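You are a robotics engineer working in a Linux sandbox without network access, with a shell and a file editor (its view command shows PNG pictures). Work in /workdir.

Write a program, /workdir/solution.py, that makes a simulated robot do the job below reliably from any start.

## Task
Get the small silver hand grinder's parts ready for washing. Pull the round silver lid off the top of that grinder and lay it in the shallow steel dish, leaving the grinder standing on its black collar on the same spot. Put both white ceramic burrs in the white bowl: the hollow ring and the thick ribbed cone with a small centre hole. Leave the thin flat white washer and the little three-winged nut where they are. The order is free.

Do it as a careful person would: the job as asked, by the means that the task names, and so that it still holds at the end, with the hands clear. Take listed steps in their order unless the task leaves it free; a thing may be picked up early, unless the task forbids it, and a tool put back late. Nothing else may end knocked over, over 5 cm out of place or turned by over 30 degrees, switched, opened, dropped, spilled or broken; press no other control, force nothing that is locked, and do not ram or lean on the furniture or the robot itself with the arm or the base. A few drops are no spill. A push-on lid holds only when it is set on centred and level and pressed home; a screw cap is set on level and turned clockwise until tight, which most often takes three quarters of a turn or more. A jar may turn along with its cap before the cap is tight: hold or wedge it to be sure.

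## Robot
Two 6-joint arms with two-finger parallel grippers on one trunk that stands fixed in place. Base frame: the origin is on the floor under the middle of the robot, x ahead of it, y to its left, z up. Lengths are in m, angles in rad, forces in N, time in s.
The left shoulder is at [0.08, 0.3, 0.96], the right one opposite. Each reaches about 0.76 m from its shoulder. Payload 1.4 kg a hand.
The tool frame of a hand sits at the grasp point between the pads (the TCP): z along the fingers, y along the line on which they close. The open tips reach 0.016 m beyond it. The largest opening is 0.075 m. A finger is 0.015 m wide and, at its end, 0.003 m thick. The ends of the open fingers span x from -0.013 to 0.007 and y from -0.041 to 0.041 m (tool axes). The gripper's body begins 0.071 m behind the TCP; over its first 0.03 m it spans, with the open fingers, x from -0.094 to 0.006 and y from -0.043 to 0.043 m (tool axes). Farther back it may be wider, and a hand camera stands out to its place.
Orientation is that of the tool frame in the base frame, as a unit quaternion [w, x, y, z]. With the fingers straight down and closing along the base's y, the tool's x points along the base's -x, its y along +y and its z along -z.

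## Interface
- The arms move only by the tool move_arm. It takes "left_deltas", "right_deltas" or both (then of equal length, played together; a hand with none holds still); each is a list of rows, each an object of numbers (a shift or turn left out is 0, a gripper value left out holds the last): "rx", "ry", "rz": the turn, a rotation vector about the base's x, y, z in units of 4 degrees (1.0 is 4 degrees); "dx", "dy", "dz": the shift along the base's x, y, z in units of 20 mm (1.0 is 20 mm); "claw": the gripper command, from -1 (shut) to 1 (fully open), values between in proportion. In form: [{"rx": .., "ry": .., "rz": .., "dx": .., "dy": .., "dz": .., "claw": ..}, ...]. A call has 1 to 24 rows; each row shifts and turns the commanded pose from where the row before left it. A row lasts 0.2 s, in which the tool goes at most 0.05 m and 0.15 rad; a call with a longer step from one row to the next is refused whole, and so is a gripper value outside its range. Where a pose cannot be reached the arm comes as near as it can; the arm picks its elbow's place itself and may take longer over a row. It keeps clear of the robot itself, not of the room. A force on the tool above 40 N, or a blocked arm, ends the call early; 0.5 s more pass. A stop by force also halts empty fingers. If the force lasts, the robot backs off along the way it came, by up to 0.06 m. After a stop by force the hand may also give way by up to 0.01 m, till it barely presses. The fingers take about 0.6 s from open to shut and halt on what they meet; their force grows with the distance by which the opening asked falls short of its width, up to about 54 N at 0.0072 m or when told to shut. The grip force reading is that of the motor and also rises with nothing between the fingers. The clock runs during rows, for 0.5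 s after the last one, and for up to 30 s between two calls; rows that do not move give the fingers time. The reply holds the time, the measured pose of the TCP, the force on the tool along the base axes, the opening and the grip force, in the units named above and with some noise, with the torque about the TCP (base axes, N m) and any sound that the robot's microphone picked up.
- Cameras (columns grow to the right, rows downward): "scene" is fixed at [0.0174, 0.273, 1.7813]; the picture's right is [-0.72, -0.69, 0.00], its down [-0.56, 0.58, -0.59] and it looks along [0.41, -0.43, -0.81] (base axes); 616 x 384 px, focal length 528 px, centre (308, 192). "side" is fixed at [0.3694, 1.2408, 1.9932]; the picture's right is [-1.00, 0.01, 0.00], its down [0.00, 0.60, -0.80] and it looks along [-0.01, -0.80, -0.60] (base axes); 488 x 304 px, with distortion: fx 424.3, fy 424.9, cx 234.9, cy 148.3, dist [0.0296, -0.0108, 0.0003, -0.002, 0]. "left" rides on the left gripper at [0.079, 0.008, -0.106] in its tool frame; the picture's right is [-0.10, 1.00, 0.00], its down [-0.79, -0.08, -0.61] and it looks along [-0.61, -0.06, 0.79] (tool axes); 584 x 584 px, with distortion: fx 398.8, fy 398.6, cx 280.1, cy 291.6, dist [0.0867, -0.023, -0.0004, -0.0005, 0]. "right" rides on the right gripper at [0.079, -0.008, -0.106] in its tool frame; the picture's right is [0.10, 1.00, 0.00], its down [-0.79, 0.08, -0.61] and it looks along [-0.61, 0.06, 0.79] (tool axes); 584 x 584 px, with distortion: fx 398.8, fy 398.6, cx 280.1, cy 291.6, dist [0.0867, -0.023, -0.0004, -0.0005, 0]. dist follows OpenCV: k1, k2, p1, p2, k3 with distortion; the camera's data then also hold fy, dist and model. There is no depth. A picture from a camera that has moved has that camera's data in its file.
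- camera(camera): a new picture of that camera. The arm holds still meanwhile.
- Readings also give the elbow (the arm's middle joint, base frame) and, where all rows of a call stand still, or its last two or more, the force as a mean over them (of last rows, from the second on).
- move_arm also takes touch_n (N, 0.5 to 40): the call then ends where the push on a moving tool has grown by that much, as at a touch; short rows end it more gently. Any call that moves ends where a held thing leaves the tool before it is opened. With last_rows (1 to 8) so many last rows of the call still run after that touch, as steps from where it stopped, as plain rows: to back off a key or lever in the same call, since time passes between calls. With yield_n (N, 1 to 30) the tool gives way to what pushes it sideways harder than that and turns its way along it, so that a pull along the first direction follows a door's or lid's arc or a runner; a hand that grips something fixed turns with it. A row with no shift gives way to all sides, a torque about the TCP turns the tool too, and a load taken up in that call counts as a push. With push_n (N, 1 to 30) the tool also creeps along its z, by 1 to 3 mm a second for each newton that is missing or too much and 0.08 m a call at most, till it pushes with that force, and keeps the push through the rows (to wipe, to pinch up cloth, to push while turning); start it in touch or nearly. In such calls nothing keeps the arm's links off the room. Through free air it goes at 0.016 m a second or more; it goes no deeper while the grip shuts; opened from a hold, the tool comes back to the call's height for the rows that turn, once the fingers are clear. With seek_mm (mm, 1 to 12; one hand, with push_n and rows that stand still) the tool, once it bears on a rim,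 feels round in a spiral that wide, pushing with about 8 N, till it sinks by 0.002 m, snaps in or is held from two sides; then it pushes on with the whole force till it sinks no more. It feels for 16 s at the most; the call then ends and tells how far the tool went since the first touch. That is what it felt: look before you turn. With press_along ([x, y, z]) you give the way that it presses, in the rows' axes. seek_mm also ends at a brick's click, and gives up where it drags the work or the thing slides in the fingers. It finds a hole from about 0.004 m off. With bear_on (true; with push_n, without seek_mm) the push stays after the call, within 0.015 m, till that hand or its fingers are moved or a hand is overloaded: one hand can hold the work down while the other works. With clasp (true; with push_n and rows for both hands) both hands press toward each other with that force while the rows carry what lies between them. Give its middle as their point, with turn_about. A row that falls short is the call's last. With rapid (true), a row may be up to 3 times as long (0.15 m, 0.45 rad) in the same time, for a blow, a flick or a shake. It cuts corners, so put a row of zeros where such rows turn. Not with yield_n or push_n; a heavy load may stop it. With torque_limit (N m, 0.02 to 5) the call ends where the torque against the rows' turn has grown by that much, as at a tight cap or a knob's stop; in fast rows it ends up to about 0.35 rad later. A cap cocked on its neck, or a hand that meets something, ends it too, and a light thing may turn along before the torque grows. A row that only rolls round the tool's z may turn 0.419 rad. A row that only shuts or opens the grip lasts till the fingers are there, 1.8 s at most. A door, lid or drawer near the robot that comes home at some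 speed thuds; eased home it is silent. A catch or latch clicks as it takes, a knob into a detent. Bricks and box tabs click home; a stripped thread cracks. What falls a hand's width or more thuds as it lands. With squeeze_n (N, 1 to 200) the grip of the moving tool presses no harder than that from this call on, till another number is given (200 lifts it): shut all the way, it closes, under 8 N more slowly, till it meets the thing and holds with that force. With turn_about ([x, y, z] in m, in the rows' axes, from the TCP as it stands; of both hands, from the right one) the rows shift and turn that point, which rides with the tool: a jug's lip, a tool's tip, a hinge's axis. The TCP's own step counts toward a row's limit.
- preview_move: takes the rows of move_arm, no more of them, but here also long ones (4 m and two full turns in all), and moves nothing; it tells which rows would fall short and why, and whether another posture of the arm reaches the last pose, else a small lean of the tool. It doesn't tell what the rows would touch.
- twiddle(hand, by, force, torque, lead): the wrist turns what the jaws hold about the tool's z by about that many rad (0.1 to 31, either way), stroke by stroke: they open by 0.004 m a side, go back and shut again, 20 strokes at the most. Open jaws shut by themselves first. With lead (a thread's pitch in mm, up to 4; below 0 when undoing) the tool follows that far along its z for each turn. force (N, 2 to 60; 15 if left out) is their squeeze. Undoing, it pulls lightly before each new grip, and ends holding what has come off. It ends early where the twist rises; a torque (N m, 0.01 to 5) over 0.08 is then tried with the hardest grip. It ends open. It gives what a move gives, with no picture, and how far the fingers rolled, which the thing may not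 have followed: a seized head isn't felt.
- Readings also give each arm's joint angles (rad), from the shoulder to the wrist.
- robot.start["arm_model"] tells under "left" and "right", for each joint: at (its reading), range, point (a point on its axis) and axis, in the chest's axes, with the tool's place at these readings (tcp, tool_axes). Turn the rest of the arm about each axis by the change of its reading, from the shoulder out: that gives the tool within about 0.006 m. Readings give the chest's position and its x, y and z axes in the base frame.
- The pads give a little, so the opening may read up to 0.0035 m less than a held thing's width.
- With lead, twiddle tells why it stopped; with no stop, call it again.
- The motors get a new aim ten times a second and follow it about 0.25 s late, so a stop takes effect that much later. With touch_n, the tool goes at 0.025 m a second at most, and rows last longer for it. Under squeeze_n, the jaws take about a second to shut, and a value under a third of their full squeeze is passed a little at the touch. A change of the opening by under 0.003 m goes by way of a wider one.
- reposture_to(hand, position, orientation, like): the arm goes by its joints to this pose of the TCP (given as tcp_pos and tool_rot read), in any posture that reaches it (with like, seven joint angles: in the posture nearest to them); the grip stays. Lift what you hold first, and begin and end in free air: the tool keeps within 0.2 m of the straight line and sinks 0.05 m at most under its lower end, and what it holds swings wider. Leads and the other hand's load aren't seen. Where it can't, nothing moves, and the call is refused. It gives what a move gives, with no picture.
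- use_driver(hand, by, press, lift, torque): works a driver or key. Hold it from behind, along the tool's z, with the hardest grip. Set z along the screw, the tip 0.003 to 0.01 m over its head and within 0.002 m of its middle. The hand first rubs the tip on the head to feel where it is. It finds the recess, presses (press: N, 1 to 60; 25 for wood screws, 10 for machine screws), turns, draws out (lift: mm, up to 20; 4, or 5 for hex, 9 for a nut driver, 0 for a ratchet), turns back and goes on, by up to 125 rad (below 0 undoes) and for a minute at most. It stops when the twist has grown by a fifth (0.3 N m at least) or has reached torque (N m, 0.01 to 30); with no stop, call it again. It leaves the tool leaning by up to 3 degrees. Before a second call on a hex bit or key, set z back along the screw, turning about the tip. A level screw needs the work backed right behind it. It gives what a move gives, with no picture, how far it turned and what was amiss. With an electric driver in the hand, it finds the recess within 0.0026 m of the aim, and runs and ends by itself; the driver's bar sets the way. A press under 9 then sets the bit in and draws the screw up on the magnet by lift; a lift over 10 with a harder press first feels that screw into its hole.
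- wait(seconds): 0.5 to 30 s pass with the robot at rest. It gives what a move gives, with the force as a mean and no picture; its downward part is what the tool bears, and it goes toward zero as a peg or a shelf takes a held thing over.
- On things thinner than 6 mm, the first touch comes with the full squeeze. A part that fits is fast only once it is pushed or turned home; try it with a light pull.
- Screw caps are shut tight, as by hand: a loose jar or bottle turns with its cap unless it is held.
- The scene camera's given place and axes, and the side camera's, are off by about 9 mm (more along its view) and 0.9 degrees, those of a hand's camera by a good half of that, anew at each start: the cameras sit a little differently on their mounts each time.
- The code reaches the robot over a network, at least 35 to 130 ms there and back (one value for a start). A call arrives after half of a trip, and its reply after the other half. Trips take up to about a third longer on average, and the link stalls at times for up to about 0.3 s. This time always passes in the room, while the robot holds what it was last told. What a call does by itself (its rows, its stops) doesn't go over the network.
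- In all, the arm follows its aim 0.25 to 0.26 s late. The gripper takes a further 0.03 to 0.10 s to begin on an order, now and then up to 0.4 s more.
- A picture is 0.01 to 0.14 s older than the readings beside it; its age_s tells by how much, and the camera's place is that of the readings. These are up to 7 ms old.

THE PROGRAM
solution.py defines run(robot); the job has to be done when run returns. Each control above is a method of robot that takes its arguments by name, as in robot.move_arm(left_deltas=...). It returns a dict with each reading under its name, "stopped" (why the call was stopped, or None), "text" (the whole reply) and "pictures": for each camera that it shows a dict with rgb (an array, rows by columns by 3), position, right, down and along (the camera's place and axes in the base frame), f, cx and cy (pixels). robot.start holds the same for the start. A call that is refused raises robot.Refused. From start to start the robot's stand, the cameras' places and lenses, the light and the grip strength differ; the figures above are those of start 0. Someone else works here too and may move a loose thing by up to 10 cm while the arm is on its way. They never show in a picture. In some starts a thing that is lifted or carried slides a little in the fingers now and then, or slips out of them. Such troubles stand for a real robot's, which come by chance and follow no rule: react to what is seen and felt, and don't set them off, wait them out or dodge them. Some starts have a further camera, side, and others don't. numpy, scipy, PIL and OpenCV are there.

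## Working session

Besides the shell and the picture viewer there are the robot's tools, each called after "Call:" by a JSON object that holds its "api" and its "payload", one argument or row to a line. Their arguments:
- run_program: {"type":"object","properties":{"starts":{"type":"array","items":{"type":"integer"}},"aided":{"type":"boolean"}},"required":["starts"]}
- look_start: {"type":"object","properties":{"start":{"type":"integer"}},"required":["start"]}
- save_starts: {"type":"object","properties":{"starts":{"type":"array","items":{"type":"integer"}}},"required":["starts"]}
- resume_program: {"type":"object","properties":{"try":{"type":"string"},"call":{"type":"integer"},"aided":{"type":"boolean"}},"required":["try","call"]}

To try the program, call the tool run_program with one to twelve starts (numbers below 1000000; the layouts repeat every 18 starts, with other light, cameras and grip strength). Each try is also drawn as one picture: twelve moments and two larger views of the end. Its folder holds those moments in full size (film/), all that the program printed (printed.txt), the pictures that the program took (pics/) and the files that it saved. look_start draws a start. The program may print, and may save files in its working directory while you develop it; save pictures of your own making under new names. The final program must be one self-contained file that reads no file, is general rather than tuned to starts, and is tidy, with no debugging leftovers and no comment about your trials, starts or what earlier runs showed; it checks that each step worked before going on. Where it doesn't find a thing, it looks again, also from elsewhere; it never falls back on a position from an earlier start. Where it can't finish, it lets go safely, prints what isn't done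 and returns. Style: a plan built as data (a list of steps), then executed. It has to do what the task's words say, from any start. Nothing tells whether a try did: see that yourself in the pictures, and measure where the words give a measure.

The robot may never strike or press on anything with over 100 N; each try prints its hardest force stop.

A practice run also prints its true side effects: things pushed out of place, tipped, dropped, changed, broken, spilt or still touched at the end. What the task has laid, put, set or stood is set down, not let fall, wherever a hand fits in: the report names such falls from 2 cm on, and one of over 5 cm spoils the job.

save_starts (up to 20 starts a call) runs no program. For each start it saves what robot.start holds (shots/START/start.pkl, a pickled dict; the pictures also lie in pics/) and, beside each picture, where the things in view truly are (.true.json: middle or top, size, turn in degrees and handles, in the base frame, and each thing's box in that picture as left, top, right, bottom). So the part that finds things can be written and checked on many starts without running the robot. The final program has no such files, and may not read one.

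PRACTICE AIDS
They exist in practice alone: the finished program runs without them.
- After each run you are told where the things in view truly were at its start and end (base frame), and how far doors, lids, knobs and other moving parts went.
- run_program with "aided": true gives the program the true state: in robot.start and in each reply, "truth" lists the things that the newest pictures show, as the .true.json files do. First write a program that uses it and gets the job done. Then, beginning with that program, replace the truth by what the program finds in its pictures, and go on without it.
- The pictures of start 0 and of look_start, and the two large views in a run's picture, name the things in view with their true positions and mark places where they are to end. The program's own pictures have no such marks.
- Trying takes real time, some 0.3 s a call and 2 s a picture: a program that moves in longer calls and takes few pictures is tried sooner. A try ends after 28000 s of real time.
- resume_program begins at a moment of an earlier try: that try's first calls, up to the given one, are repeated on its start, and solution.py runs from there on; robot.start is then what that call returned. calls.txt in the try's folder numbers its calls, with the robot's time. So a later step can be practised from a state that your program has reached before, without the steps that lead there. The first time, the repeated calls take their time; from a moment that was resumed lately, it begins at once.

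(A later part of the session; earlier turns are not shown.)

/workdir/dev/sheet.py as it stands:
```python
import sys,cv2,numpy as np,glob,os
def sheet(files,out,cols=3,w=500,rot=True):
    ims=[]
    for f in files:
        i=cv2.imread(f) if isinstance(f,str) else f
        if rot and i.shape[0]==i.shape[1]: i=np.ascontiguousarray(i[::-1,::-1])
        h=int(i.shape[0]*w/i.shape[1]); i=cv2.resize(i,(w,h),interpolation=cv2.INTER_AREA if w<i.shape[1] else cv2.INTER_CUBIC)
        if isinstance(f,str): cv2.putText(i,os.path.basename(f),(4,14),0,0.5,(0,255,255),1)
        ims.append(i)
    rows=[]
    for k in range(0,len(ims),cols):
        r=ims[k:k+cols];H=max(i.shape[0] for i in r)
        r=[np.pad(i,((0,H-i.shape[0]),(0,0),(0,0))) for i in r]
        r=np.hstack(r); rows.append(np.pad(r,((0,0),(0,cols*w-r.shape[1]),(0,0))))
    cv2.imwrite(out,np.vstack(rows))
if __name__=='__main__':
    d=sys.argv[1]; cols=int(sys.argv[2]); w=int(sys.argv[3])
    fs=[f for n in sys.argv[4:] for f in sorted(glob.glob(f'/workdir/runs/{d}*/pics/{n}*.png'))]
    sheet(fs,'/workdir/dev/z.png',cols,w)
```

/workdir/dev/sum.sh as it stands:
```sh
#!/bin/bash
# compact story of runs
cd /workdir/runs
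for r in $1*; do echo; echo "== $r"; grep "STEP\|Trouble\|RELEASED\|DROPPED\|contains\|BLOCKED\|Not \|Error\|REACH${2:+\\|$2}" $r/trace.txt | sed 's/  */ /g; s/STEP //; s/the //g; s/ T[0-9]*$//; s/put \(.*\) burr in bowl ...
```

Call:
{"api": "run_program", "payload": {
  "starts": [26,27,28,29,30,31,32,33,34,35,36,37],
  "aided": true
}}

```text
start 26: the program ran to its end; ended at 286 s after 167 calls; force stops 0; side effects: none; picture: runs/028_start26/film.png
truly, at the start (base frame, m): small coffee grinder middle [0.58, -0.07, 0.961], turned 90.0 degrees; small grinder cone burr middle [0.59, 0.05, 0.908], turned 90.0 degrees; white cupping bowl middle [0.48, 0.03, 0.929], turned 90.0 degrees; small grinder ring burr middle [0.55, 0.13, 0.907], turned 90.0 degrees; small grinder catch cup middle [0.465, -0.296, 0.926], turned 90.0 degrees; steel parts dish middle [0.51, -0.19, 0.912], turned 90.0 degrees; small grinder lid middle [0.58, -0.07, 1.0], turned 90.0 degrees; coffee press middle [0.49, 0.63, 0.986], turned 110.0 degrees; dark roast jar lid middle [0.45, -0.64, 0.996], turned 90.0 degrees; plunger middle [0.499, 0.605, 1.023], turned 110.0 degrees
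truly, at the end (base frame, m): small coffee grinder middle [0.578, -0.068, 0.961], turned 90.0 degrees; small grinder cone burr middle [0.478, 0.031, 0.916], turned 118.0 degrees; white cupping bowl middle [0.48, 0.03, 0.929], turned 90.0 degrees; small grinder ring burr middle [0.476, 0.031, 0.914], turned 83.0 degrees; small grinder catch cup middle [0.465, -0.296, 0.926], turned 90.0 degrees; small grinder lid middle [0.516, -0.188, 0.913], turned -55.0 degrees; steel parts dish middle [0.51, -0.19, 0.912], turned 90.0 degrees; plunger middle [0.499, 0.605, 1.023], turned 110.0 degrees; dark roast jar lid middle [0.45, -0.64, 0.996], turned 90.0 degrees; coffee press middle [0.49, 0.63, 0.986], turned 110.0 degrees
truly, parts that move: small grinder crank knob turns from 0 (shut) to 360 (open) degrees: -0 at the start, -0 to -0 on the way, -0 at the end; small grinder shaft turns from 0 (shut) to 360 (open) degrees: -0 at the start, -0.7 to -0 on the way, -0.7 at the end; tall grinder crank knob turns from 0 (shut) to 360 (open) degrees: 0 at the start, 0 to 0 on the way, 0 at the end

start 27: the program ran to its end; ended at 293 s after 167 calls; force stops 0; side effects: none; picture: runs/028_start27/film.png
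truly, at the start (base frame, m): small coffee grinder middle [0.63, -0.07, 0.961], turned 90.0 degrees; small grinder cone burr middle [0.64, 0.05, 0.908], turned 90.0 degrees; white cupping bowl middle [0.53, 0.03, 0.929], turned 90.0 degrees; small grinder ring burr middle [0.6, 0.13, 0.907], turned 90.0 degrees; small grinder catch cup middle [0.515, -0.296, 0.926], turned 90.0 degrees; steel parts dish middle [0.56, -0.19, 0.912], turned 90.0 degrees; dark roast jar middle [0.5, -0.64, 0.947], turned 90.0 degrees; dark roast jar lid middle [0.5, -0.64, 0.996], turned 90.0 degrees; coffee press middle [0.54, 0.63, 0.986], turned 110.0 degrees; small grinder lid middle [0.63, -0.07, 1.0], turned 90.0 degrees; plunger middle [0.549, 0.605, 1.023], turned 110.0 degrees
truly, at the end (base frame, m): small coffee grinder middle [0.63, -0.068, 0.961], turned 90.0 degrees; small grinder cone burr middle [0.521, 0.033, 0.915], turned 80.0 degrees; white cupping bowl middle [0.522, 0.032, 0.929], turned 95.0 degrees; small grinder ring burr middle [0.522, 0.033, 0.914], turned 82.0 degrees; small grinder catch cup middle [0.515, -0.296, 0.926], turned 90.0 degrees; small grinder lid middle [0.562, -0.187, 0.913], turned -52.0 degrees; steel parts dish middle [0.561, -0.19, 0.912], turned 90.0 degrees; plunger middle [0.549, 0.605, 1.023], turned 110.0 degrees; dark roast jar lid middle [0.5, -0.64, 0.996], turned 90.0 degrees
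truly, parts that move: small grinder crank knob turns from 0 (shut) to 360 (open) degrees: -0 at the start, -0 to -0 on the way, -0 at the end; small grinder shaft turns from 0 (shut) to 360 (open) degrees: -0 at the start, -0.6 to -0 on the way, -0.6 at the end; tall grinder crank knob turns from 0 (shut) to 360 (open) degrees: 0 at the start, 0 to 0 on the way, 0 at the end

start 28: the program ran to its end; ended at 304 s after 167 calls; force stops 0; side effects: none; picture: runs/028_start28/film.png
truly, at the start (base frame, m): small coffee grinder middle [0.58, -0.07, 0.961], turned 90.0 degrees; small grinder cone burr middle [0.59, 0.05, 0.908], turned 90.0 degrees; white cupping bowl middle [0.48, 0.03, 0.929], turned 90.0 degrees; small grinder ring burr middle [0.55, 0.13, 0.907], turned 90.0 degrees; small grinder catch cup middle [0.465, -0.296, 0.926], turned 90.0 degrees; steel parts dish middle [0.51, -0.19, 0.912], turned 90.0 degrees; small grinder lid middle [0.58, -0.07, 1.0], turned 90.0 degrees; dark roast jar middle [0.45, -0.64, 0.947], turned 90.0 degrees; coffee press middle [0.49, 0.63, 0.986], turned 110.0 degrees; dark roast jar lid middle [0.45, -0.64, 0.996], turned 90.0 degrees; plunger middle [0.499, 0.605, 1.023], turned 110.0 degrees
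truly, at the end (base frame, m): small coffee grinder middle [0.584, -0.069, 0.961], turned 90.0 degrees; small grinder cone burr middle [0.479, 0.031, 0.915], turned 124.0 degrees; white cupping bowl middle [0.48, 0.03, 0.929], turned 90.0 degrees; small grinder ring burr middle [0.479, 0.03, 0.914], turned 126.0 degrees; small grinder catch cup middle [0.465, -0.296, 0.926], turned 90.0 degrees; small grinder lid middle [0.511, -0.189, 0.913], turned -59.0 degrees; steel parts dish middle [0.51, -0.19, 0.912], turned 90.0 degrees; plunger middle [0.499, 0.605, 1.023], turned 110.0 degrees; coffee press middle [0.49, 0.63, 0.986], turned 110.0 degrees
truly, parts that move: small grinder crank knob turns from 0 (shut) to 360 (open) degrees: -0 at the start, -0 to -0 on the way, -0 at the end; small grinder shaft turns from 0 (shut) to 360 (open) degrees: -0 at the start, -0.2 to -0 on the way, -0.1 at the end

start 29: the program ran to its end; ended at 332 s after 200 calls; force stops 0; side effects: none; picture: runs/028_start29/film.png
truly, at the start (base frame, m): small coffee grinder middle [0.63, -0.07, 0.961], turned 90.0 degrees; small grinder cone burr middle [0.64, 0.05, 0.908], turned 90.0 degrees; white cupping bowl middle [0.53, 0.03, 0.929], turned 90.0 degrees; small grinder ring burr middle [0.6, 0.13, 0.907], turned 90.0 degrees; small grinder catch cup middle [0.515, -0.296, 0.926], turned 90.0 degrees; steel parts dish middle [0.56, -0.19, 0.912], turned 90.0 degrees; dark roast jar middle [0.5, -0.64, 0.947], turned 90.0 degrees; coffee press middle [0.54, 0.63, 0.986], turned 110.0 degrees; dark roast jar lid middle [0.5, -0.64, 0.996], turned 90.0 degrees; small grinder lid middle [0.63, -0.07, 1.0], turned 90.0 degrees; plunger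 middle [0.549, 0.605, 1.023], turned 110.0 degrees
truly, at the end (base frame, m): small coffee grinder middle [0.633, -0.067, 0.961], turned 90.0 degrees; small grinder cone burr middle [0.535, 0.027, 0.915], turned 119.0 degrees; white cupping bowl middle [0.53, 0.03, 0.929], turned 90.0 degrees; small grinder ring burr middle [0.535, 0.027, 0.914], turned 85.0 degrees; small grinder catch cup middle [0.515, -0.296, 0.926], turned 90.0 degrees; small grinder lid middle [0.561, -0.189, 0.913], turned -57.0 degrees; steel parts dish middle [0.56, -0.19, 0.912], turned 90.0 degrees; plunger middle [0.549, 0.605, 1.023], turned 110.0 degrees
truly, parts that move: small grinder crank knob turns from 0 (shut) to 360 (open) degrees: -0 at the start, -0 to -0 on the way, -0 at the end; small grinder shaft turns from 0 (shut) to 360 (open) degrees: -0 at the start, -0.2 to -0 on the way, -0.2 at the end; tall grinder crank knob turns from 0 (shut) to 360 (open) degrees: 0 at the start, 0 to 0 on the way, 0 at the end

start 30: the program ran to its end; ended at 757 s after 448 calls; force stops 0; side effects: grinder lid on the floor; picture: runs/028_start30/film.png
truly, at the start (base frame, m): small coffee grinder middle [0.58, -0.07, 0.961], turned 90.0 degrees; small grinder cone burr middle [0.59, 0.05, 0.908], turned 90.0 degrees; white cupping bowl middle [0.48, 0.03, 0.929], turned 90.0 degrees; small grinder ring burr middle [0.55, 0.13, 0.907], turned 90.0 degrees; small grinder catch cup middle [0.465, -0.296, 0.926], turned 90.0 degrees; steel parts dish middle [0.51, -0.19, 0.912], turned 90.0 degrees; small grinder shaft middle [0.58, -0.07, 0.945], turned to -0.0 degrees (shut 0.0, open 360.0); dark roast jar middle [0.45, -0.64, 0.947], turned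 90.0 degrees; small grinder lid middle [0.58, -0.07, 1.0], turned 90.0 degrees; coffee press middle [0.49, 0.63, 0.986], turned 110.0 degrees; dark roast jar lid middle [0.45, -0.64, 0.996], turned 90.0 degrees; plunger middle [0.499, 0.605, 1.023], turned 110.0 degrees
truly, at the end (base frame, m): small coffee grinder middle [0.58, -0.069, 0.961], turned 86.0 degrees; small grinder cone burr middle [0.479, 0.031, 0.915], turned 126.0 degrees; white cupping bowl middle [0.48, 0.03, 0.929], turned 90.0 degrees; small grinder ring burr middle [0.479, 0.032, 0.914], turned 140.0 degrees; small grinder catch cup middle [0.465, -0.296, 0.926], turned 90.0 degrees; steel parts dish middle [0.51, -0.19, 0.912], turned 90.0 degrees; plunger middle [0.499, 0.605, 1.023], turned 110.0 degrees; dark roast jar lid middle [0.45, -0.64, 0.996], turned 90.0 degrees; coffee press middle [0.49, 0.63, 0.986], turned 110.0 degrees
truly, parts that move: small grinder shaft turns from 0 (shut) to 360 (open) degrees: -0 at the start, -0.1 to 0.3 on the way, -0 at the end; small grinder crank knob turns from 0 (shut) to 360 (open) degrees: -0 at the start, -0 to -0 on the way, -0 at the end

start 31: the program ran to its end; ended at 294 s after 174 calls; force stops 0; side effects: none; picture: runs/028_start31/film.png
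truly, at the start (base frame, m): small coffee grinder middle [0.63, -0.07, 0.961], turned 90.0 degrees; small grinder cone burr middle [0.64, 0.05, 0.908], turned 90.0 degrees; white cupping bowl middle [0.53, 0.03, 0.929], turned 90.0 degrees; small grinder ring burr middle [0.6, 0.13, 0.907], turned 90.0 degrees; small grinder catch cup middle [0.515, -0.296, 0.926], turned 90.0 degrees; steel parts dish middle [0.56, -0.19, 0.912], turned 90.0 degrees; dark roast jar middle [0.5, -0.64, 0.947], turned 90.0 degrees; coffee press middle [0.54, 0.63, 0.986], turned 110.0 degrees; dark roast jar lid middle [0.5, -0.64, 0.996], turned 90.0 degrees; small grinder lid middle [0.63, -0.07, 1.0], turned 90.0 degrees; plunger middle [0.549, 0.605, 1.023], turned 110.0 degrees
truly, at the end (base frame, m): small coffee grinder middle [0.631, -0.068, 0.961], turned 90.0 degrees; small grinder cone burr middle [0.529, 0.03, 0.915], turned 117.0 degrees; white cupping bowl middle [0.53, 0.03, 0.929], turned 90.0 degrees; small grinder ring burr middle [0.528, 0.031, 0.914], turned 68.0 degrees; small grinder catch cup middle [0.515, -0.296, 0.926], turned 90.0 degrees; small grinder lid middle [0.565, -0.19, 0.913], turned -58.0 degrees; steel parts dish middle [0.56, -0.19, 0.912], turned 90.0 degrees; plunger middle [0.549, 0.605, 1.023], turned 110.0 degrees; dark roast jar lid middle [0.5, -0.64, 0.996], turned 90.0 degrees
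truly, parts that move: small grinder crank knob turns from 0 (shut) to 360 (open) degrees: -0 at the start, -0 to -0 on the way, -0 at the end; small grinder shaft turns from 0 (shut) to 360 (open) degrees: -0 at the start, -0.1 to -0 on the way, 0 at the end; tall grinder crank knob turns from 0 (shut) to 360 (open) degrees: 0 at the start, 0 to 0 on the way, 0 at the end

start 32: the program ran to its end; ended at 309 s after 195 calls; force stops 0; side effects: none; picture: runs/028_start32/film.png
truly, at the start (base frame, m): small coffee grinder middle [0.58, -0.07, 0.961], turned 90.0 degrees; small grinder cone burr middle [0.59, 0.05, 0.908], turned 90.0 degrees; white cupping bowl middle [0.48, 0.03, 0.929], turned 90.0 degrees; small grinder ring burr middle [0.55, 0.13, 0.907], turned 90.0 degrees; small grinder catch cup middle [0.465, -0.296, 0.926], turned 90.0 degrees; steel parts dish middle [0.51, -0.19, 0.912], turned 90.0 degrees; dark roast jar middle [0.45, -0.64, 0.947], turned 90.0 degrees; small grinder lid middle [0.58, -0.07, 1.0], turned 90.0 degrees; coffee press middle [0.49, 0.63, 0.986], turned 110.0 degrees; dark roast jar lid middle [0.45, -0.64, 0.996], turned 90.0 degrees; plunger middle [0.499, 0.605, 1.023], turned 110.0 degrees
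truly, at the end (base frame, m): small coffee grinder middle [0.581, -0.067, 0.961], turned 90.0 degrees; small grinder cone burr middle [0.479, 0.031, 0.915], turned 123.0 degrees; white cupping bowl middle [0.48, 0.03, 0.929], turned 90.0 degrees; small grinder ring burr middle [0.478, 0.031, 0.914], turned 76.0 degrees; small grinder catch cup middle [0.465, -0.296, 0.926], turned 90.0 degrees; small grinder lid middle [0.511, -0.191, 0.913], turned -61.0 degrees; steel parts dish middle [0.51, -0.19, 0.912], turned 90.0 degrees; plunger middle [0.499, 0.605, 1.023], turned 110.0 degrees; coffee press middle [0.49, 0.63, 0.986], turned 110.0 degrees
truly, parts that move: small grinder crank knob turns from 0 (shut) to 360 (open) degrees: -0 at the start, -0 to -0 on the way, -0 at the end; small grinder shaft turns from 0 (shut) to 360 (open) degrees: -0 at the start, -0.2 to 0.1 on the way, -0.2 at the end; tall grinder crank knob turns from 0 (shut) to 360 (open) degrees: 0 at the start, 0 to 0 on the way, 0 at the end

start 33: the program ran to its end; ended at 371 s after 219 calls; force stops 0; side effects: none; picture: runs/028_start33/film.png
truly, at the start (base frame, m): small coffee grinder middle [0.63, -0.07, 0.961], turned 90.0 degrees; small grinder cone burr middle [0.64, 0.05, 0.908], turned 90.0 degrees; white cupping bowl middle [0.53, 0.03, 0.929], turned 90.0 degrees; small grinder ring burr middle [0.6, 0.13, 0.907], turned 90.0 degrees; small grinder catch cup middle [0.515, -0.296, 0.926], turned 90.0 degrees; steel parts dish middle [0.56, -0.19, 0.912], turned 90.0 degrees; coffee press middle [0.54, 0.63, 0.986], turned 110.0 degrees; dark roast jar lid middle [0.5, -0.64, 0.996], turned 90.0 degrees; small grinder lid middle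 [0.63, -0.07, 1.0], turned 90.0 degrees; plunger middle [0.549, 0.605, 1.023], turned 110.0 degrees
truly, at the end (base frame, m): small coffee grinder middle [0.63, -0.066, 0.961], turned 90.0 degrees; small grinder cone burr middle [0.532, 0.029, 0.915], turned 120.0 degrees; white cupping bowl middle [0.53, 0.03, 0.929], turned 90.0 degrees; small grinder ring burr middle [0.531, 0.03, 0.914], turned 77.0 degrees; small grinder catch cup middle [0.515, -0.296, 0.926], turned 90.0 degrees; small grinder lid middle [0.559, -0.191, 0.913], turned -57.0 degrees; steel parts dish middle [0.56, -0.19, 0.912], turned 90.0 degrees; plunger middle [0.549, 0.605, 1.023], turned 110.0 degrees
truly, parts that move: small grinder crank knob turns from 0 (shut) to 360 (open) degrees: -0 at the start, -0 to -0 on the way, -0 at the end; small grinder shaft turns from 0 (shut) to 360 (open) degrees: -0 at the start, -0.2 to -0 on the way, -0.1 at the end

start 34: the program ran to its end; ended at 325 s after 175 calls; force stops 0; side effects: none; picture: runs/028_start34/film.png
truly, at the start (base frame, m): small coffee grinder middle [0.58, -0.07, 0.961], turned 90.0 degrees; small grinder cone burr middle [0.59, 0.05, 0.908], turned 90.0 degrees; white cupping bowl middle [0.48, 0.03, 0.929], turned 90.0 degrees; small grinder ring burr middle [0.55, 0.13, 0.907], turned 90.0 degrees; small grinder catch cup middle [0.465, -0.296, 0.926], turned 90.0 degrees; steel parts dish middle [0.51, -0.19, 0.912], turned 90.0 degrees; dark roast jar middle [0.45, -0.64, 0.947], turned 90.0 degrees; coffee press middle [0.49, 0.63, 0.986], turned 110.0 degrees; small grinder lid middle [0.58, -0.07, 1.0], turned 90.0 degrees; plunger middle [0.499, 0.605, 1.023],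 turned 110.0 degrees
truly, at the end (base frame, m): small coffee grinder middle [0.579, -0.068, 0.961], turned 89.0 degrees; small grinder cone burr middle [0.479, 0.031, 0.917], turned 120.0 degrees; white cupping bowl middle [0.48, 0.03, 0.929], turned 90.0 degrees; small grinder ring burr middle [0.478, 0.032, 0.914], turned 78.0 degrees; small grinder catch cup middle [0.465, -0.296, 0.926], turned 90.0 degrees; small grinder lid middle [0.51, -0.189, 0.913], turned -62.0 degrees; steel parts dish middle [0.51, -0.19, 0.912], turned 90.0 degrees; plunger middle [0.499, 0.605, 1.023], turned 110.0 degrees; coffee press middle [0.49, 0.63, 0.986], turned 110.0 degrees
truly, parts that move: small grinder crank knob turns from 0 (shut) to 360 (open) degrees: -0 at the start, -0 to -0 on the way, -0 at the end; small grinder shaft turns from 0 (shut) to 360 (open) degrees: -0 at the start, -0 to 0.1 on the way, 0 at the end; tall grinder crank knob turns from 0 (shut) to 360 (open) degrees: 0 at the start, 0 to 0 on the way, 0 at the end

start 35: the program ran to its end; ended at 302 s after 171 calls; force stops 0; side effects: none; picture: runs/028_start35/film.png
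truly, at the start (base frame, m): small coffee grinder middle [0.58, -0.07, 0.961], turned 90.0 degrees; small grinder cone burr middle [0.59, 0.05, 0.908], turned 90.0 degrees; white cupping bowl middle [0.48, 0.03, 0.929], turned 90.0 degrees; small grinder ring burr middle [0.55, 0.13, 0.907], turned 90.0 degrees; small grinder catch cup middle [0.465, -0.296, 0.926], turned 90.0 degrees; steel parts dish middle [0.51, -0.19, 0.912], turned 90.0 degrees; dark roast jar middle [0.45, -0.64, 0.947], turned 90.0 degrees; small grinder lid middle [0.58, -0.07, 1.0], turned 90.0 degrees; coffee press middle [0.49, 0.63, 0.986], turned 110.0 degrees; plunger middle [0.499, 0.605, 1.023], turned 110.0 degrees
truly, at the end (base frame, m): small coffee grinder middle [0.582, -0.069, 0.961], turned 91.0 degrees; small grinder cone burr middle [0.479, 0.032, 0.915], turned 124.0 degrees; white cupping bowl middle [0.48, 0.03, 0.929], turned 90.0 degrees; small grinder ring burr middle [0.479, 0.033, 0.914], turned 76.0 degrees; small grinder catch cup middle [0.465, -0.296, 0.926], turned 90.0 degrees; small grinder lid middle [0.512, -0.188, 0.913], turned -52.0 degrees; steel parts dish middle [0.51, -0.19, 0.912], turned 90.0 degrees; plunger middle [0.499, 0.605, 1.023], turned 110.0 degrees; coffee press middle [0.49, 0.63, 0.986], turned 110.0 degrees
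truly, parts that move: small grinder crank knob turns from 0 (shut) to 360 (open) degrees: -0 at the start, -0 to -0 on the way, -0 at the end; small grinder shaft turns from 0 (shut) to 360 (open) degrees: -0 at the start, -0 to 0.1 on the way, 0.1 at the end; tall grinder crank knob turns from 0 (shut) to 360 (open) degrees: 0 at the start, 0 to 0 on the way, 0 at the end

start 36: the program ran to its end; ended at 388 s after 200 calls; force stops 0; side effects: none; picture: runs/028_start36/film.png
truly, at the start (base frame, m): small coffee grinder middle [0.53, -0.07, 0.961], turned 90.0 degrees; small grinder cone burr middle [0.54, 0.05, 0.908], turned 90.0 degrees; white cupping bowl middle [0.43, 0.03, 0.929], turned 90.0 degrees; small grinder ring burr middle [0.5, 0.13, 0.907], turned 90.0 degrees; dark roast jar lid middle [0.4, -0.64, 0.996], turned 90.0 degrees; dark roast jar middle [0.4, -0.64, 0.947], turned 90.0 degrees; small grinder catch cup middle [0.415, -0.296, 0.926], turned 90.0 degrees; plunger middle [0.449, 0.605, 1.023], turned 110.0 degrees; coffee press middle [0.44, 0.63, 0.986], turned 110.0 degrees; light roast jar lid middle [0.44, -0.75, 0.996], turned 90.0 degrees; light roast jar middle [0.44, -0.75, 0.947], turned 90.0 degrees; steel parts dish middle [0.46, -0.19, 0.912], turned 90.0 degrees; small grinder lid middle [0.53, -0.07, 1.0], turned 90.0 degrees
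truly, at the end (base frame, m): small coffee grinder middle [0.531, -0.071, 0.961], turned 90.0 degrees; small grinder cone burr middle [0.445, 0.019, 0.925], turned 107.0 degrees; white cupping bowl middle [0.43, 0.031, 0.929], turned 92.0 degrees; small grinder ring burr middle [0.424, 0.035, 0.914], turned 145.0 degrees; small grinder catch cup middle [0.415, -0.296, 0.926], turned 90.0 degrees; small grinder lid middle [0.462, -0.189, 0.913], turned -12.0 degrees; steel parts dish middle [0.46, -0.19, 0.912], turned 90.0 degrees; plunger middle [0.449, 0.605, 1.023], turned 110.0 degrees; dark roast jar lid middle [0.4, -0.64, 0.996], turned 90.0 degrees; small grinder click washer middle [0.675, 0.008, 0.902], turned 105.0 degrees; coffee press middle [0.44, 0.63, 0.986], turned 110.0 degrees; dark roast jar middle [0.4, -0.64, 0.947], turned 90.0 degrees
truly, parts that move: small grinder crank knob turns from 0 (shut) to 360 (open) degrees: -0 at the start, -0 to -0 on the way, -0 at the end; small grinder shaft turns from 0 (shut) to 360 (open) degrees: -0 at the start, -0 to 0.3 on the way, 0.3 at the end; tall grinder crank knob turns from 0 (shut) to 360 (open) degrees: 0 at the start, 0 to 0 on the way, 0 at the end

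start 37: the program ran to its end; ended at 303 s after 180 calls; force stops 0; side effects: none; picture: runs/028_start37/film.png
truly, at the start (base frame, m): small coffee grinder middle [0.63, -0.07, 0.961], turned 90.0 degrees; small grinder cone burr middle [0.64, 0.05, 0.908], turned 90.0 degrees; white cupping bowl middle [0.53, 0.03, 0.929], turned 90.0 degrees; small grinder ring burr middle [0.6, 0.13, 0.907], turned 90.0 degrees; small grinder catch cup middle [0.515, -0.296, 0.926], turned 90.0 degrees; steel parts dish middle [0.56, -0.19, 0.912], turned 90.0 degrees; dark roast jar middle [0.5, -0.64, 0.947], turned 90.0 degrees; coffee press middle [0.54, 0.63, 0.986], turned 110.0 degrees; dark roast jar lid middle [0.5, -0.64, 0.996], turned 90.0 degrees; small grinder lid middle [0.63, -0.07, 1.0], turned 90.0 degrees; plunger middle [0.549, 0.605, 1.023], turned 110.0 degrees
truly, at the end (base frame, m): small coffee grinder middle [0.632, -0.069, 0.961], turned 89.0 degrees; small grinder cone burr middle [0.536, 0.027, 0.915], turned 119.0 degrees; white cupping bowl middle [0.53, 0.03, 0.929], turned 90.0 degrees; small grinder ring burr middle [0.537, 0.027, 0.914], turned 78.0 degrees; small grinder catch cup middle [0.515, -0.296, 0.926], turned 90.0 degrees; small grinder lid middle [0.555, -0.188, 0.913], turned -57.0 degrees; steel parts dish middle [0.56, -0.19, 0.912], turned 90.0 degrees; plunger middle [0.549, 0.605, 1.023], turned 110.0 degrees
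truly, parts that move: small grinder crank knob turns from 0 (shut) to 360 (open) degrees: -0 at the start, -0 to -0 on the way, -0 at the end; small grinder shaft turns from 0 (shut) to 360 (open) degrees: -0 at the start, -2.1 to -0 on the way, -2.1 at the end; tall grinder crank knob turns from 0 (shut) to 360 (open) degrees: 0 at the start, 0 to 0 on the way, 0 at the end
```

```bash
cd /workdir/dev; ./sum.sh 028 '' 70
```

```text
== 028_start26
 0 find things| 14 RING| 41 contains ring 0.58| 41 CONE| 62 contains cone 0.68| 62 hold grinder| 77 pull lid off|122 lay lid in dish|134 contains lid 0.83|134 bring grinder back|155 stand grinder on its spot|162 RELEASED 0 [-0.9 2.4 -0.2 0.1 0.1 0.2] jump [ 1.6 0.4 -0.8 0.2 0.1|
== 028_start27
 0 find things| 14 RING| 38 contains ring 0.59| 38 CONE| 61 contains cone 0.73| 61 hold grinder| 72 pull lid off|125 lay lid in dish|135 contains lid 0.83|135 bring grinder back|153 stand grinder on its spot|162 RELEASED 0 [ 0.2 1.5 -0.1 0.2 0.4 0.4] jump [ 1.1 -0.4 0.5 -0.1 -0|
== 028_start28
 0 find things| 14 RING| 41 contains ring 0.74| 41 CONE| 65 contains cone 0.67| 65 hold grinder| 78 pull lid off|122 lay lid in dish|132 contains lid 0.84|132 bring grinder back|150 stand grinder on its spot|161 RELEASED 1 [ 0.9 0.4 0.6 -0.1 -0. 0.1] jump [ 0.7 -0.1 0.9 0. 0.1 |
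== 028_start29
 0 find things| 14 RING| 54 contains ring 0.69| 54 CONE| 79 contains cone 0.63| 79 hold grinder| 90 pull lid off|146 lay lid in dish|156 contains lid 0.82|156 bring grinder back|182 stand grinder on its spot|190 RELEASED 0 [2.3 3.3 0.1 0.3 0.1 0.4] jump [ 1.6 -0.3 0.2 0. -0.1 -|194 REACH( 12: joint 4 at its end ; short by 0.003 m and 0.017 rad)']|
== 028_start30
 0 find things| 14 RING| 32 Trouble: left arm was stopped ( 8 (left hand): held thing left too| 33 Trouble: ring has slipped from left hand.| 37 RING| 67 contains ring 0.62| 67 CONE| 91 contains cone 0.72| 91 hold grinder|102 pull lid off|176 Trouble: lid does not come off.|178 REACH( 8: joint 4 at its end ; short by 0.005 m and 0.0 rad)']|181 pull lid off|210 Trouble: lid has slipped from right hand.|215 bring grinder back|230 stand grinder on its spot|266 RELEASED 5 [-1.4 -0.4 0.2 -0.6 -0.2 0.1] jump [-1.2 0.9 -3.4 0.3 0|272 hold grinder|282 pull lid off|306 bring grinder back|321 stand grinder on its spot|329 RELEASED 0 [ 2.2 2. -0.2 -0.1 -0.2 0.4] jump [ 0.8 -0.2 0.9 0.1 0.|334 lay lid in dish|390 Trouble: lid is not to be seen.|391 lay lid in dish|447 Trouble: lid is not to be seen.|448 Not done: lay lid in dish.|
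== 028_start31
 0 find things| 14 RING| 43 contains ring 0.62| 43 CONE| 70 contains cone 0.63| 70 hold grinder| 83 pull lid off|130 lay lid in dish|140 contains lid 0.74|140 bring grinder back|161 stand grinder on its spot|168 RELEASED 0 [0.3 1.4 0. 0.2 0.1 0.2] jump [ 1. 0.4 -0.5 0. 0.1 0. ]|
== 028_start32
 0 find things| 14 RING| 42 contains ring 0.74| 42 CONE| 67 contains cone 0.67| 67 hold grinder| 78 pull lid off|143 REACH( 7: joint 4 at its end ; short by 0.007 m and 0.0 rad)']|144 lay lid in dish|154 contains lid 0.83|154 bring grinder back|181 stand grinder on its spot|189 RELEASED 0 [ 0.8 2.8 0. 0.2 0.3 -0. ] jump [ 0.3 -0.4 1.6 0.1 -0. |
== 028_start33
 0 find things| 14 RING| 36 contains ring 0.58| 36 CONE| 87 contains cone 0.65| 87 hold grinder|106 pull lid off|172 lay lid in dish|188 contains lid 0.81|188 bring grinder back|207 stand grinder on its spot|214 RELEASED 0 [ 0.1 3.5 -0. 0.1 0.4 0.1] jump [ 0.9 -0.1 1. 0.1 -0.2 |
== 028_start34
 0 find things| 14 RING| 35 contains ring 0.73| 35 CONE| 59 contains cone 0.69| 59 hold grinder| 81 pull lid off|124 lay lid in dish|134 contains lid 0.82|134 bring grinder back|157 stand grinder on its spot|170 RELEASED 0 [-0.6 2.2 0. 0.2 -0.4 0.4] jump [ 1.9 -0. 1.5 -0.2 -0.2|
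== 028_start35
 0 find things| 14 RING| 36 contains ring 0.74| 36 CONE| 61 contains cone 0.67| 61 hold grinder| 73 pull lid off|118 lay lid in dish|128 contains lid 0.84|128 bring grinder back|153 stand grinder on its spot|161 RELEASED 0 [ 2.2 0.6 -0.1 -0.2 0.4 0.3] jump [1.2 0.2 1.8 0. 0. 0.|
== 028_start36
 0 find things| 18 RING| 44 contains ring 0.74| 44 CONE| 75 Trouble: cone is not to be seen in bowl.| 79 CONE| 81 contains cone 0.11|104 Trouble: left hand cannot get at cone.|105 hold grinder|115 pull lid off|152 lay lid in dish|162 contains lid 0.85|162 bring grinder back|172 stand grinder on its spot|190 RELEASED 1 [ 1. -1. -0. -0.3 -0.4 0. ] jump [-0.8 -0.7 0.9 0.2 0. |196 CONE|196 Trouble: left hand cannot get at cone.|197 CONE|197 Trouble: left hand cannot get at cone.|198 CONE|198 Trouble: left hand cannot get at cone.|199 CONE|199 Trouble: left hand cannot get at cone.|200 Not done: CONE.|
== 028_start37
 0 find things| 14 RING| 38 contains ring 0.76| 38 CONE| 69 contains cone 0.64| 69 hold grinder| 81 pull lid off|138 lay lid in dish|148 contains lid 0.83|148 bring grinder back|166 stand grinder on its spot|175 RELEASED 0 [ 3. 1. -0.4 -0.2 0.1 0.2] jump [ 1.1 0.1 0.9 0. -0.2 0|
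```

View /workdir/runs/028_start30/film.png

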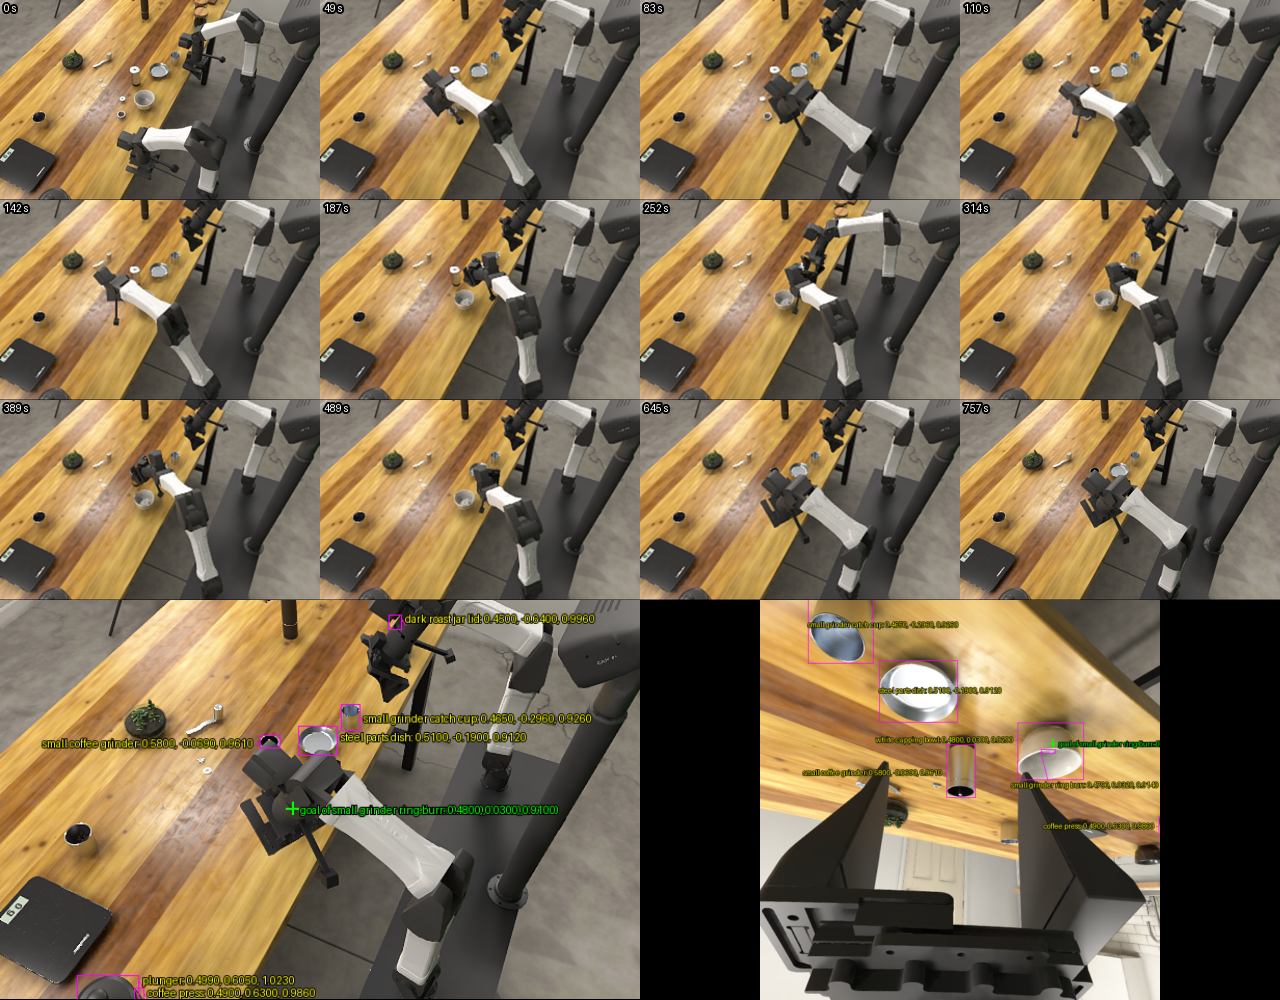

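```bash
cd /workdir/runs/028_start30; awk '$1>=102 && $1<=216' trace.txt | grep -v "move [lr]" | cut -c1-200
```

```text
102   grasp grinder 0.046
102   home error [ 0.1 -0.  -0.   0.   0.   0. ] lead [-1.1  0.8 -5.   1.   0.7 -0.1]
102 STEP pull the lid off T204
106   settle 3 [ 1.1 -1.1 -2.3]
107 look l -6.6 -3.0 10.3 -5.1 -1.6 1.5 | wash 0.85/2 (-6 2) t74
107    held 0.89 1 in hand [-0.1  0.5  0.   0.1 -0.  -0.2] foot [-1.5 -0.8  5.3] tilt [0.67 0.2 ] ([0.58, -0.07, 0.966], 0)
108   settle 0 [ 0.4  1.6 -2.7]
109 look l -7.9 -1.0 9.8 -4.7 -1.6 1.4 | wash 0.84/1 (4 7) dish 0.61/3 (0 2) t75
109    held 0.85 1 in hand [-0.1  0.5  0.1  0.1 -0.1 -0.1] foot [-51.8 -24.7   5.5] tilt [ 0.16 -1.18] ([0.531, -0.098, 0.966], 1)
110   settle 0 [1.4 0.9 2.8]
111 look l -10.6 0.8 11.1 -4.5 -1.1 1.1 | dish 0.77/2 (1 3) wash 0.52/1 (-8 8) t76
111    held 0.89 1 in hand [ 2.6  0.7  0.3 -0.   0.4  0. ] foot [-103.4  -26.7   10.4] tilt [ 0.73 -0.35] ([0.48, -0.102, 0.97], 1)
112   settle 0 [0.1 0.1 3. ]
113 look l -10.6 0.7 10.6 -4.1 -0.3 1.2 | cup 0.96/2* (0 8) t77
113    held 0.88 1 in hand [ 2.6  0.7  0.4 -0.   0.4  0. ] foot [-151.8  -28.4   11.1] tilt [ 0.97 -0.39] ([0.429, -0.105, 0.973], 1)
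117   settle 3 [-0.4 -0.1 -0.2]
118 look l -8.8 0.2 7.4 -6.3 -0.9 1.5 | dish 0.71/6 (1 3) t78
118    held 0.86 1 in hand [ 2.6  0.7  0.4 -0.   0.4  0. ] foot [-168.2  -30.6    5.3] tilt [-0.51  2.02] ([0.408, -0.103, 0.969], 2)
122   settle 3 [-1.1 -1.1 -0.7]
123 look l -9.0 1.5 3.7 -7.1 -0.8 1.7 | dish 0.62/7 (1 3) t79
123    held 0.91 2 in hand [ 7.6  0.8  1.7 -0.   1.   0.1] foot [-171.9  -15.4   -0.6] tilt [ 0. -0.] ([0.406, -0.091, 0.965], 5)
123    pull room 1.5
123   goal grinder [ 0.407 -0.087  1.012] yaw 85 pitch 55
123    travel right 0.002 0.0 0.053
126 look r 0.2 12.2 4.1 -1.6 -0.0 1.0 | grin 0.78/2 (2 8) bowl 0.61/16 (-1 3) t80
126    pull room 0.5
127   settle 0 [-1.4  0.8  0.7]
128 look r 1.4 9.4 3.1 -0.3 0.4 0.7 | grin 0.65/1 (2 8) bowl 0.69/2 (-1 4) t81
131   settle 1 [-0.  -0.2  0.2]
133   grasp lid 0.046
135   pull 0.2 [-0.1 -0.2  0.1 -0.   0.   0.1] [-0.1 -0.2  0.3 -0.1  0.1 -0. ] [-2.2 -1.7 -1.8] [0.5 0.2 0.6] 0.046 False
137   pull 0.3 [ 0.3 -2.3  2.3 -0.8 -0.1 -0.3] [ 0.1 -1.3  2.8 -0.9  0.1 -0.1] [-3.1 -1.5 -4. ] [-0.1  0.7 -0.2] 0.046 False
139   pull 0.9 [-0.4 -3.3  3.3 -1.   0.2 -0.2] [ 0.3 -2.6  4.4 -1.3  0.3 -0.2] [-3.1 -0.4 -4.6] [-2.5  3.  -1.3] 0.046 False
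141   pull 0.9 [-0.5 -3.1  4.6 -0.5  0.2 -0.1] [ 0.3 -2.6  5.7 -1.3  0.3 -0.2] [-1.  -0.8 -3.4] [-3.5  2.8 -1.5] 0.046 False
143   pull 1.1 [ 0.1 -3.5  6.7 -0.2 -0.   0. ] [ 1.3 -4.2  7.9 -1.2  0.3 -0.3] [-2.3 -0.6 -5.2] [-3.   2.8 -1.4] 0.046 False
145   pull 1.5 [ 0.7 -4.8 10.1 -0.4 -0.1 -0.1] [ 1.9 -5.3 11.7 -0.9  0.2 -0.4] [-1.1  0.8 -4.2] [-3.1  3.3  0.6] 0.046 False
147   pull 1.8 [ 1.7 -6.4 13.7 -0.7 -0.2 -0.1] [ 2.5 -6.8 15.7 -0.7  0.1 -0.3] [-2.9  0.1 -6.2] [-1.9  2.5  0.4] 0.046 False
149   pull 2.1 [ 3.  -7.9 18.8 -0.8 -0.7 -0.1] [ 2.6 -7.4 21.1 -0.5  0.1 -0.2] [-3.4 -0.4 -7.6] [-2.9  3.3  0.9] 0.046 True
151   pull 2.2 [ 3.4 -9.  22.7 -0.7 -1.  -0.2] [ 2.8 -8.6 25.1 -0.4  0.  -0.4] [-3.4 -0.6 -7.9] [-3.9  4.2  1.3] 0.046 False
153   pull 2.6 [  4.3 -10.4  27.   -0.9  -1.   -0.5] [ 3.4 -9.7 29.8 -0.5  0.1 -0.4] [-3.2  0.2 -7.3] [-4.1  2.7  2.3] 0.046 False
155   pull 3.1 [  4.5 -11.6  30.3  -0.3  -1.   -0.8] [  3.5 -11.1  33.6  -0.6   0.6  -0.5] [-4.  -0.7 -8.3] [-4.   3.1  2.5] 0.0457 False
157   pull 3.9 [  4.9 -13.2  32.8  -0.6  -0.9  -0.5] [  3.9 -12.6  36.9  -0.6   0.5  -0.3] [-0.9 -1.  -6.8] [-1.9  2.3  4. ] 0.0457 False
159   pull 4.0 [  6.  -14.1  37.4  -1.   -0.8  -0.3] [  5.  -14.   41.7  -0.6   0.2  -0.3] [ -3.7  -0.6 -10.3] [-5.5  4.4  2.6] 0.0457 False
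161   pull 4.3 [  6.3 -15.3  41.   -0.7  -0.3  -0.1] [  5.5 -15.   45.5  -0.7   0.1  -0.1] [-2.3  0.2 -9. ] [-3.8  3.2  3.5] 0.0457 False
163   pull 4.9 [  7.8 -16.5  45.9  -0.4  -0.5  -0.1] [  6.5 -16.1  50.9  -0.7  -0.1  -0.3] [-0.1 -2.  -8.1] [-2.8  2.7  4.3] 0.0457 False
165   pull 5.1 [  8.1 -17.7  47.8  -0.7  -0.7  -0. ] [  6.9 -17.3  53.1  -0.7   0.1  -0.3] [ -3.3  -1.4 -10.8] [-2.5  2.8  5.6] 0.0457 False
167   pull 5.6 [  8.7 -18.4  50.3  -0.7  -0.3  -0.3] [  7.6 -18.2  56.1  -0.6   0.4  -0.4] [ 0.7 -1.5 -8.6] [-3.9  3.7  4.4] 0.0457 False
169   pull 5.7 [  9.1 -18.9  53.2  -0.4  -0.4  -0. ] [  7.9 -18.5  59.   -0.5   0.3  -0.4] [ -1.9  -2.1 -11.9] [-4.1  4.3  4.8] 0.0457 False
171   pull 5.8 [ 10.6 -20.4  57.3  -0.5  -0.7  -0.1] [  9.3 -19.6  63.3  -0.4   0.1  -0.4] [ -3.6  -1.  -13.1] [-3.8  3.9  5.8] 0.0457 False
173   pull 6.2 [ 11.  -21.2  61.   -0.5  -0.4   0.2] [ 10.5 -20.6  67.4  -0.7   0.5  -0.1] [ -4.2  -1.9 -13.3] [-3.8  3.4  7. ] 0.0457 False
176 Trouble: the lid does not come off.
178   REACH ['right hand out of reach, approached as far as the arm can: row 8 (row 8: joint 4 at its end (1 is at the shoulder); short by 0.005 m and 0.0 rad)']
178    travel right 0.002 0.0 0.104
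181 look r 1.8 8.4 -4.7 0.0 0.8 0.8 | dish 0.95/0 (-1 4) cup 0.76/3 (1 6) wash 0.55/1 (-14 1) t82
181 STEP pull the lid off T306
186   settle 4 [-0.8  1.1 -1. ]
187 look l -8.3 3.9 2.2 -8.0 -1.2 2.2 | dish 0.65/9 (-1 4) t83
187    held 0.82 1 in hand [ 4.   0.9  3.3 -0.  -1.1  0.1] foot [-166.   -19.2    9. ] tilt [-0.64  2.7 ] ([0.41, -0.094, 0.975], 4)
187    pull room 5.2
187   goal grinder [ 0.413 -0.091  1.023] yaw 85 pitch 55
187    travel right 0.002 0.0 0.054
190 look r 2.8 6.6 -1.7 1.1 0.3 2.1 | bowl 0.48/10 (-1 4) grin 0.32/2 (3 7) t84
190    pull room 3.6
191   settle 0 [ 1.1  1.5 -0.3]
192 look r 3.5 10.3 -2.8 1.3 0.5 1.0 | grin 0.49/0 (4 9) bowl 0.65/7 (-3 2) t85
194   settle 0 [-0.8 -1.  -0.4]
196   grasp lid 0.0455
198   pull 0.2 [ 0.1 -1.   1.  -0.5 -0.  -0.1] [-0.1 -0.7  1.3 -0.5 -0.  -0.1] [-5.7 -1.  -3.7] [ 1.5  0.1 -2.2] 0.0455 False
200   pull 0.8 [-0.7 -1.8  2.1 -0.5  0.3 -0.2] [ 0.  -1.1  3.  -0.9  0.4  0. ] [-4.  -0.2 -3.8] [-1.5  0.2 -2.9] 0.0455 False
202   pull 1.2 [-0.7 -2.5  4.3 -0.5  0.   0.1] [ 0.5 -1.7  5.7 -1.1  0.   0. ] [-3.9 -0.5 -5.2] [ 1.7 -0.2 -2. ] 0.0455 False
204   pull 1.2 [-0.8 -2.3  6.7 -0.5  0.   0.1] [ 1.  -2.9  8.1 -1.   0.  -0.1] [-6.7  0.3 -7.5] [-0.2  1.  -1.2] 0.0455 False
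206   pull 1.5 [ 0.1 -3.1 10.6 -0.6 -0.2  0.1] [ 1.9 -3.7 12.4 -0.9 -0.1 -0.1] [-1.6  0.1 -2.8] [ 0.6  1.3 -1. ] 0.0455 False
208   pull 1.3 [ 1.1 -4.  15.9 -0.4 -0.4  0.1] [ 2.7 -4.7 17.4 -0.6 -0.3 -0.1] [-3.3 -0.1 -5.6] [-0.6  1.  -1.1] 0.0455 False
210 Trouble: the lid has slipped from the right hand.
212    travel right 0.002 0.0 0.059
215 look r 2.6 7.7 -0.6 0.6 1.8 -0.0 | dish 0.90/0 (-1 2) cup 0.79/5 (1 4) wash 0.64/1 (-11 -3) t86
215 STEP bring the grinder back T351
```

```bash
cd /workdir/runs/028_start36; awk '$1>=44 && $1<=105' trace.txt | grep -v "move [lr]" | cut -c1-200; cat /workdir/dev/show.py
```

```text
 44 look l -4.7 -6.1 4.2 -3.7 -3.6 0.5 | cone 0.85/0 (-1 9) wash 0.85/0 (-0 11) grin 0.84/0 (1 9) dish 0.75/1 (4 7) bowl 0.70/0 (0 7) t42
 44    contains ring 0.74
 44 STEP put the cone burr in the bowl T95
 44   goal cone [0.538 0.062 0.92 ] yaw -69 pitch 37
 44    travel left 0.002 0.04 0.038
 47 look l -4.8 -1.8 4.8 -3.4 -4.6 0.0 | cone 0.90/1 (-1 8) wash 0.75/1 (-3 9) bowl 0.61/1 (0 7) cup 0.48/5 (4 7) grin 0.47/3 (1 8) t44
 54   settle 6 [ 0.2 -0.3  0.3]
 55 look l -6.2 0.0 6.3 -2.4 -4.6 0.2 | cone 0.93/2 (-1 8) wash 0.74/1 (-3 11) cup 0.56/11 (4 7) grin 0.43/0 (1 8) t45
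 59   settle 2 [1.6 1.4 1.3]
 61   grasp cone 0.0269
 63   goal bowl [0.432 0.035 0.941] yaw -35 pitch 34
 63    travel left 0.002 0.04 0.04
 65 look l -14.4 -0.8 -9.7 -1.3 -1.6 -0.2 | cup 0.79/5 (3 7) dish 0.76/3 (3 6) wash 0.66/3 (9 6) bowl 0.68/15 (0 6) t48
 68   settle 2 [ 1.1 -0.2  2.5]
 69    slid cone 0.52 0.9
 69 look l -13.3 -1.8 -7.1 -1.5 -2.4 -0.2 | wash 0.77/16* (-70 34) t50
 70   settle 0 [-2.5 -0.6 -1.5]
 73    travel left 0.002 0.0 0.035
 75 look l -2.7 -7.9 5.4 -3.7 -4.1 0.1 | wash 0.87/10 (-3 10) dish 0.77/12 (3 6) grin 0.77/3 (1 8) t51
 75 Trouble: the cone is not to be seen in the bowl.
 76    travel left 0.002 0.0 0.063
 79 look l -3.6 -2.7 7.9 -2.2 -5.0 0.2 | bowl 0.73/3 (0 6) dish 0.75/3 (4 7) wash 0.68/1 (-2 12) t52
 79 STEP put the cone burr in the bowl T151
 79    travel left 0.002 0.0 0.036
 81 look l -5.1 -6.3 4.2 -3.4 -3.8 0.7 | grin 0.82/2 (1 9) dish 0.82/2 (4 7) bowl 0.62/0 (-0 6) t53
 81    contains cone 0.11
 81    travel left 0.002 0.0 0.041
 84 look l -4.7 -3.1 7.7 -2.2 -4.9 0.6 | bowl 0.74/2 (-0 6) dish 0.74/4 (5 8) wash 0.70/1 (-2 13) t54
 84    travel left 0.002 0.0 0.089
 87 look l -6.5 -10.6 3.3 -3.7 -3.4 1.1 | dish 0.81/2 (5 8) grin 0.79/3 (2 10) wash 0.59/1 (2 14) bowl 0.42/1 (-0 6) t64
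 87    travel left 0.002 0.0 0.095
 88    travel right 0.002 0.0 0.083
 91 look r 5.0 -2.3 -6.2 -2.9 1.1 -1.9 | bowl 0.64/0 (-0 6) t74
 91    travel right 0.002 0.0 0.094
 92    travel left 0.002 0.0 0.093
 95 look l -5.9 -8.3 4.3 -3.2 -4.1 1.1 | grin 0.79/0 (2 10) dish 0.70/1 (5 7) wash 0.62/1 (0 13) bowl 0.56/0 (-0 6) t84
 95    travel left 0.002 0.0 0.109
 96    travel left 0.002 0.0 0.112
 99 look l -4.7 -3.5 4.4 -2.5 -4.5 1.1 | bowl 0.75/2 (-0 6) wash 0.66/1 (-2 14) grin 0.62/1 (2 10) cup 0.44/0 (7 8) t97
 99    travel left 0.002 0.0 0.133
100    travel right 0.002 0.0 0.089
103 look r 2.3 3.7 -5.5 -1.9 1.6 -3.0 | dish 0.80/1 (5 7) grin 0.79/1 (2 9) wash 0.69/1 (4 15) bowl 0.56/4 (-0 6) cone 0.61/8* (263 -19) t109
103    travel right 0.002 0.0 0.102
104 Trouble: the left hand cannot get at the cone.
105 STEP hold the grinder T242
105   pull plan 67 [ 0.482 -0.081  0.9  ] yaws -75 -95 [80. 55.] reach 0.027 slack [53. 38.] 37 room [23. 17.] 17 inland 0.158 6
105   goal grinder [ 0.529 -0.052  0.958] yaw -75 pitch 65
105    travel left 0.002 0.0 0.037
import sys,pickle
from p4_job import *
from sheet import sheet
def load(run):
    d=f'/workdir/runs/{run}/';return pickle.load(open(d+'log.pkl','rb')),{n['i']:n for n in pickle.load(open(d+'notes.pkl','rb'))}
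def pic(log,notes,i,k=1):
    name,p=list(log[i][2]['pictures'].items())[0];v=View(p);im=cv2.resize(v.rgb[...,::-1],None,fx=k,fy=k).copy()
    for n,(foot,axis,cov,note) in notes.get(i,{'fits':{}})['fits'].items():
        P,T,sh=SHAPES[n].outline(foot,axis)
        for u in v.pixels(P)[sh]: cv2.circle(im,tuple(np.round((u+.5)*k-.5).astype(int)),2,(0,255,0),-1)
    if im.shape[0]==im.shape[1]: im=np.ascontiguousarray(im[::-1,::-1])
    cv2.putText(im,f'{i} {name}',(5,22),0,0.8,(0,255,255),2)
    return im
if __name__=='__main__':
    cols,w=int(sys.argv[1]),int(sys.argv[2]);ims=[]
    for a in sys.argv[3:]:
        if 'start' in a: log,notes=load(a)
        else: ims.append(pic(log,notes,int(a)))
    sheet(ims,'z.png',cols,w,rot=False)
```

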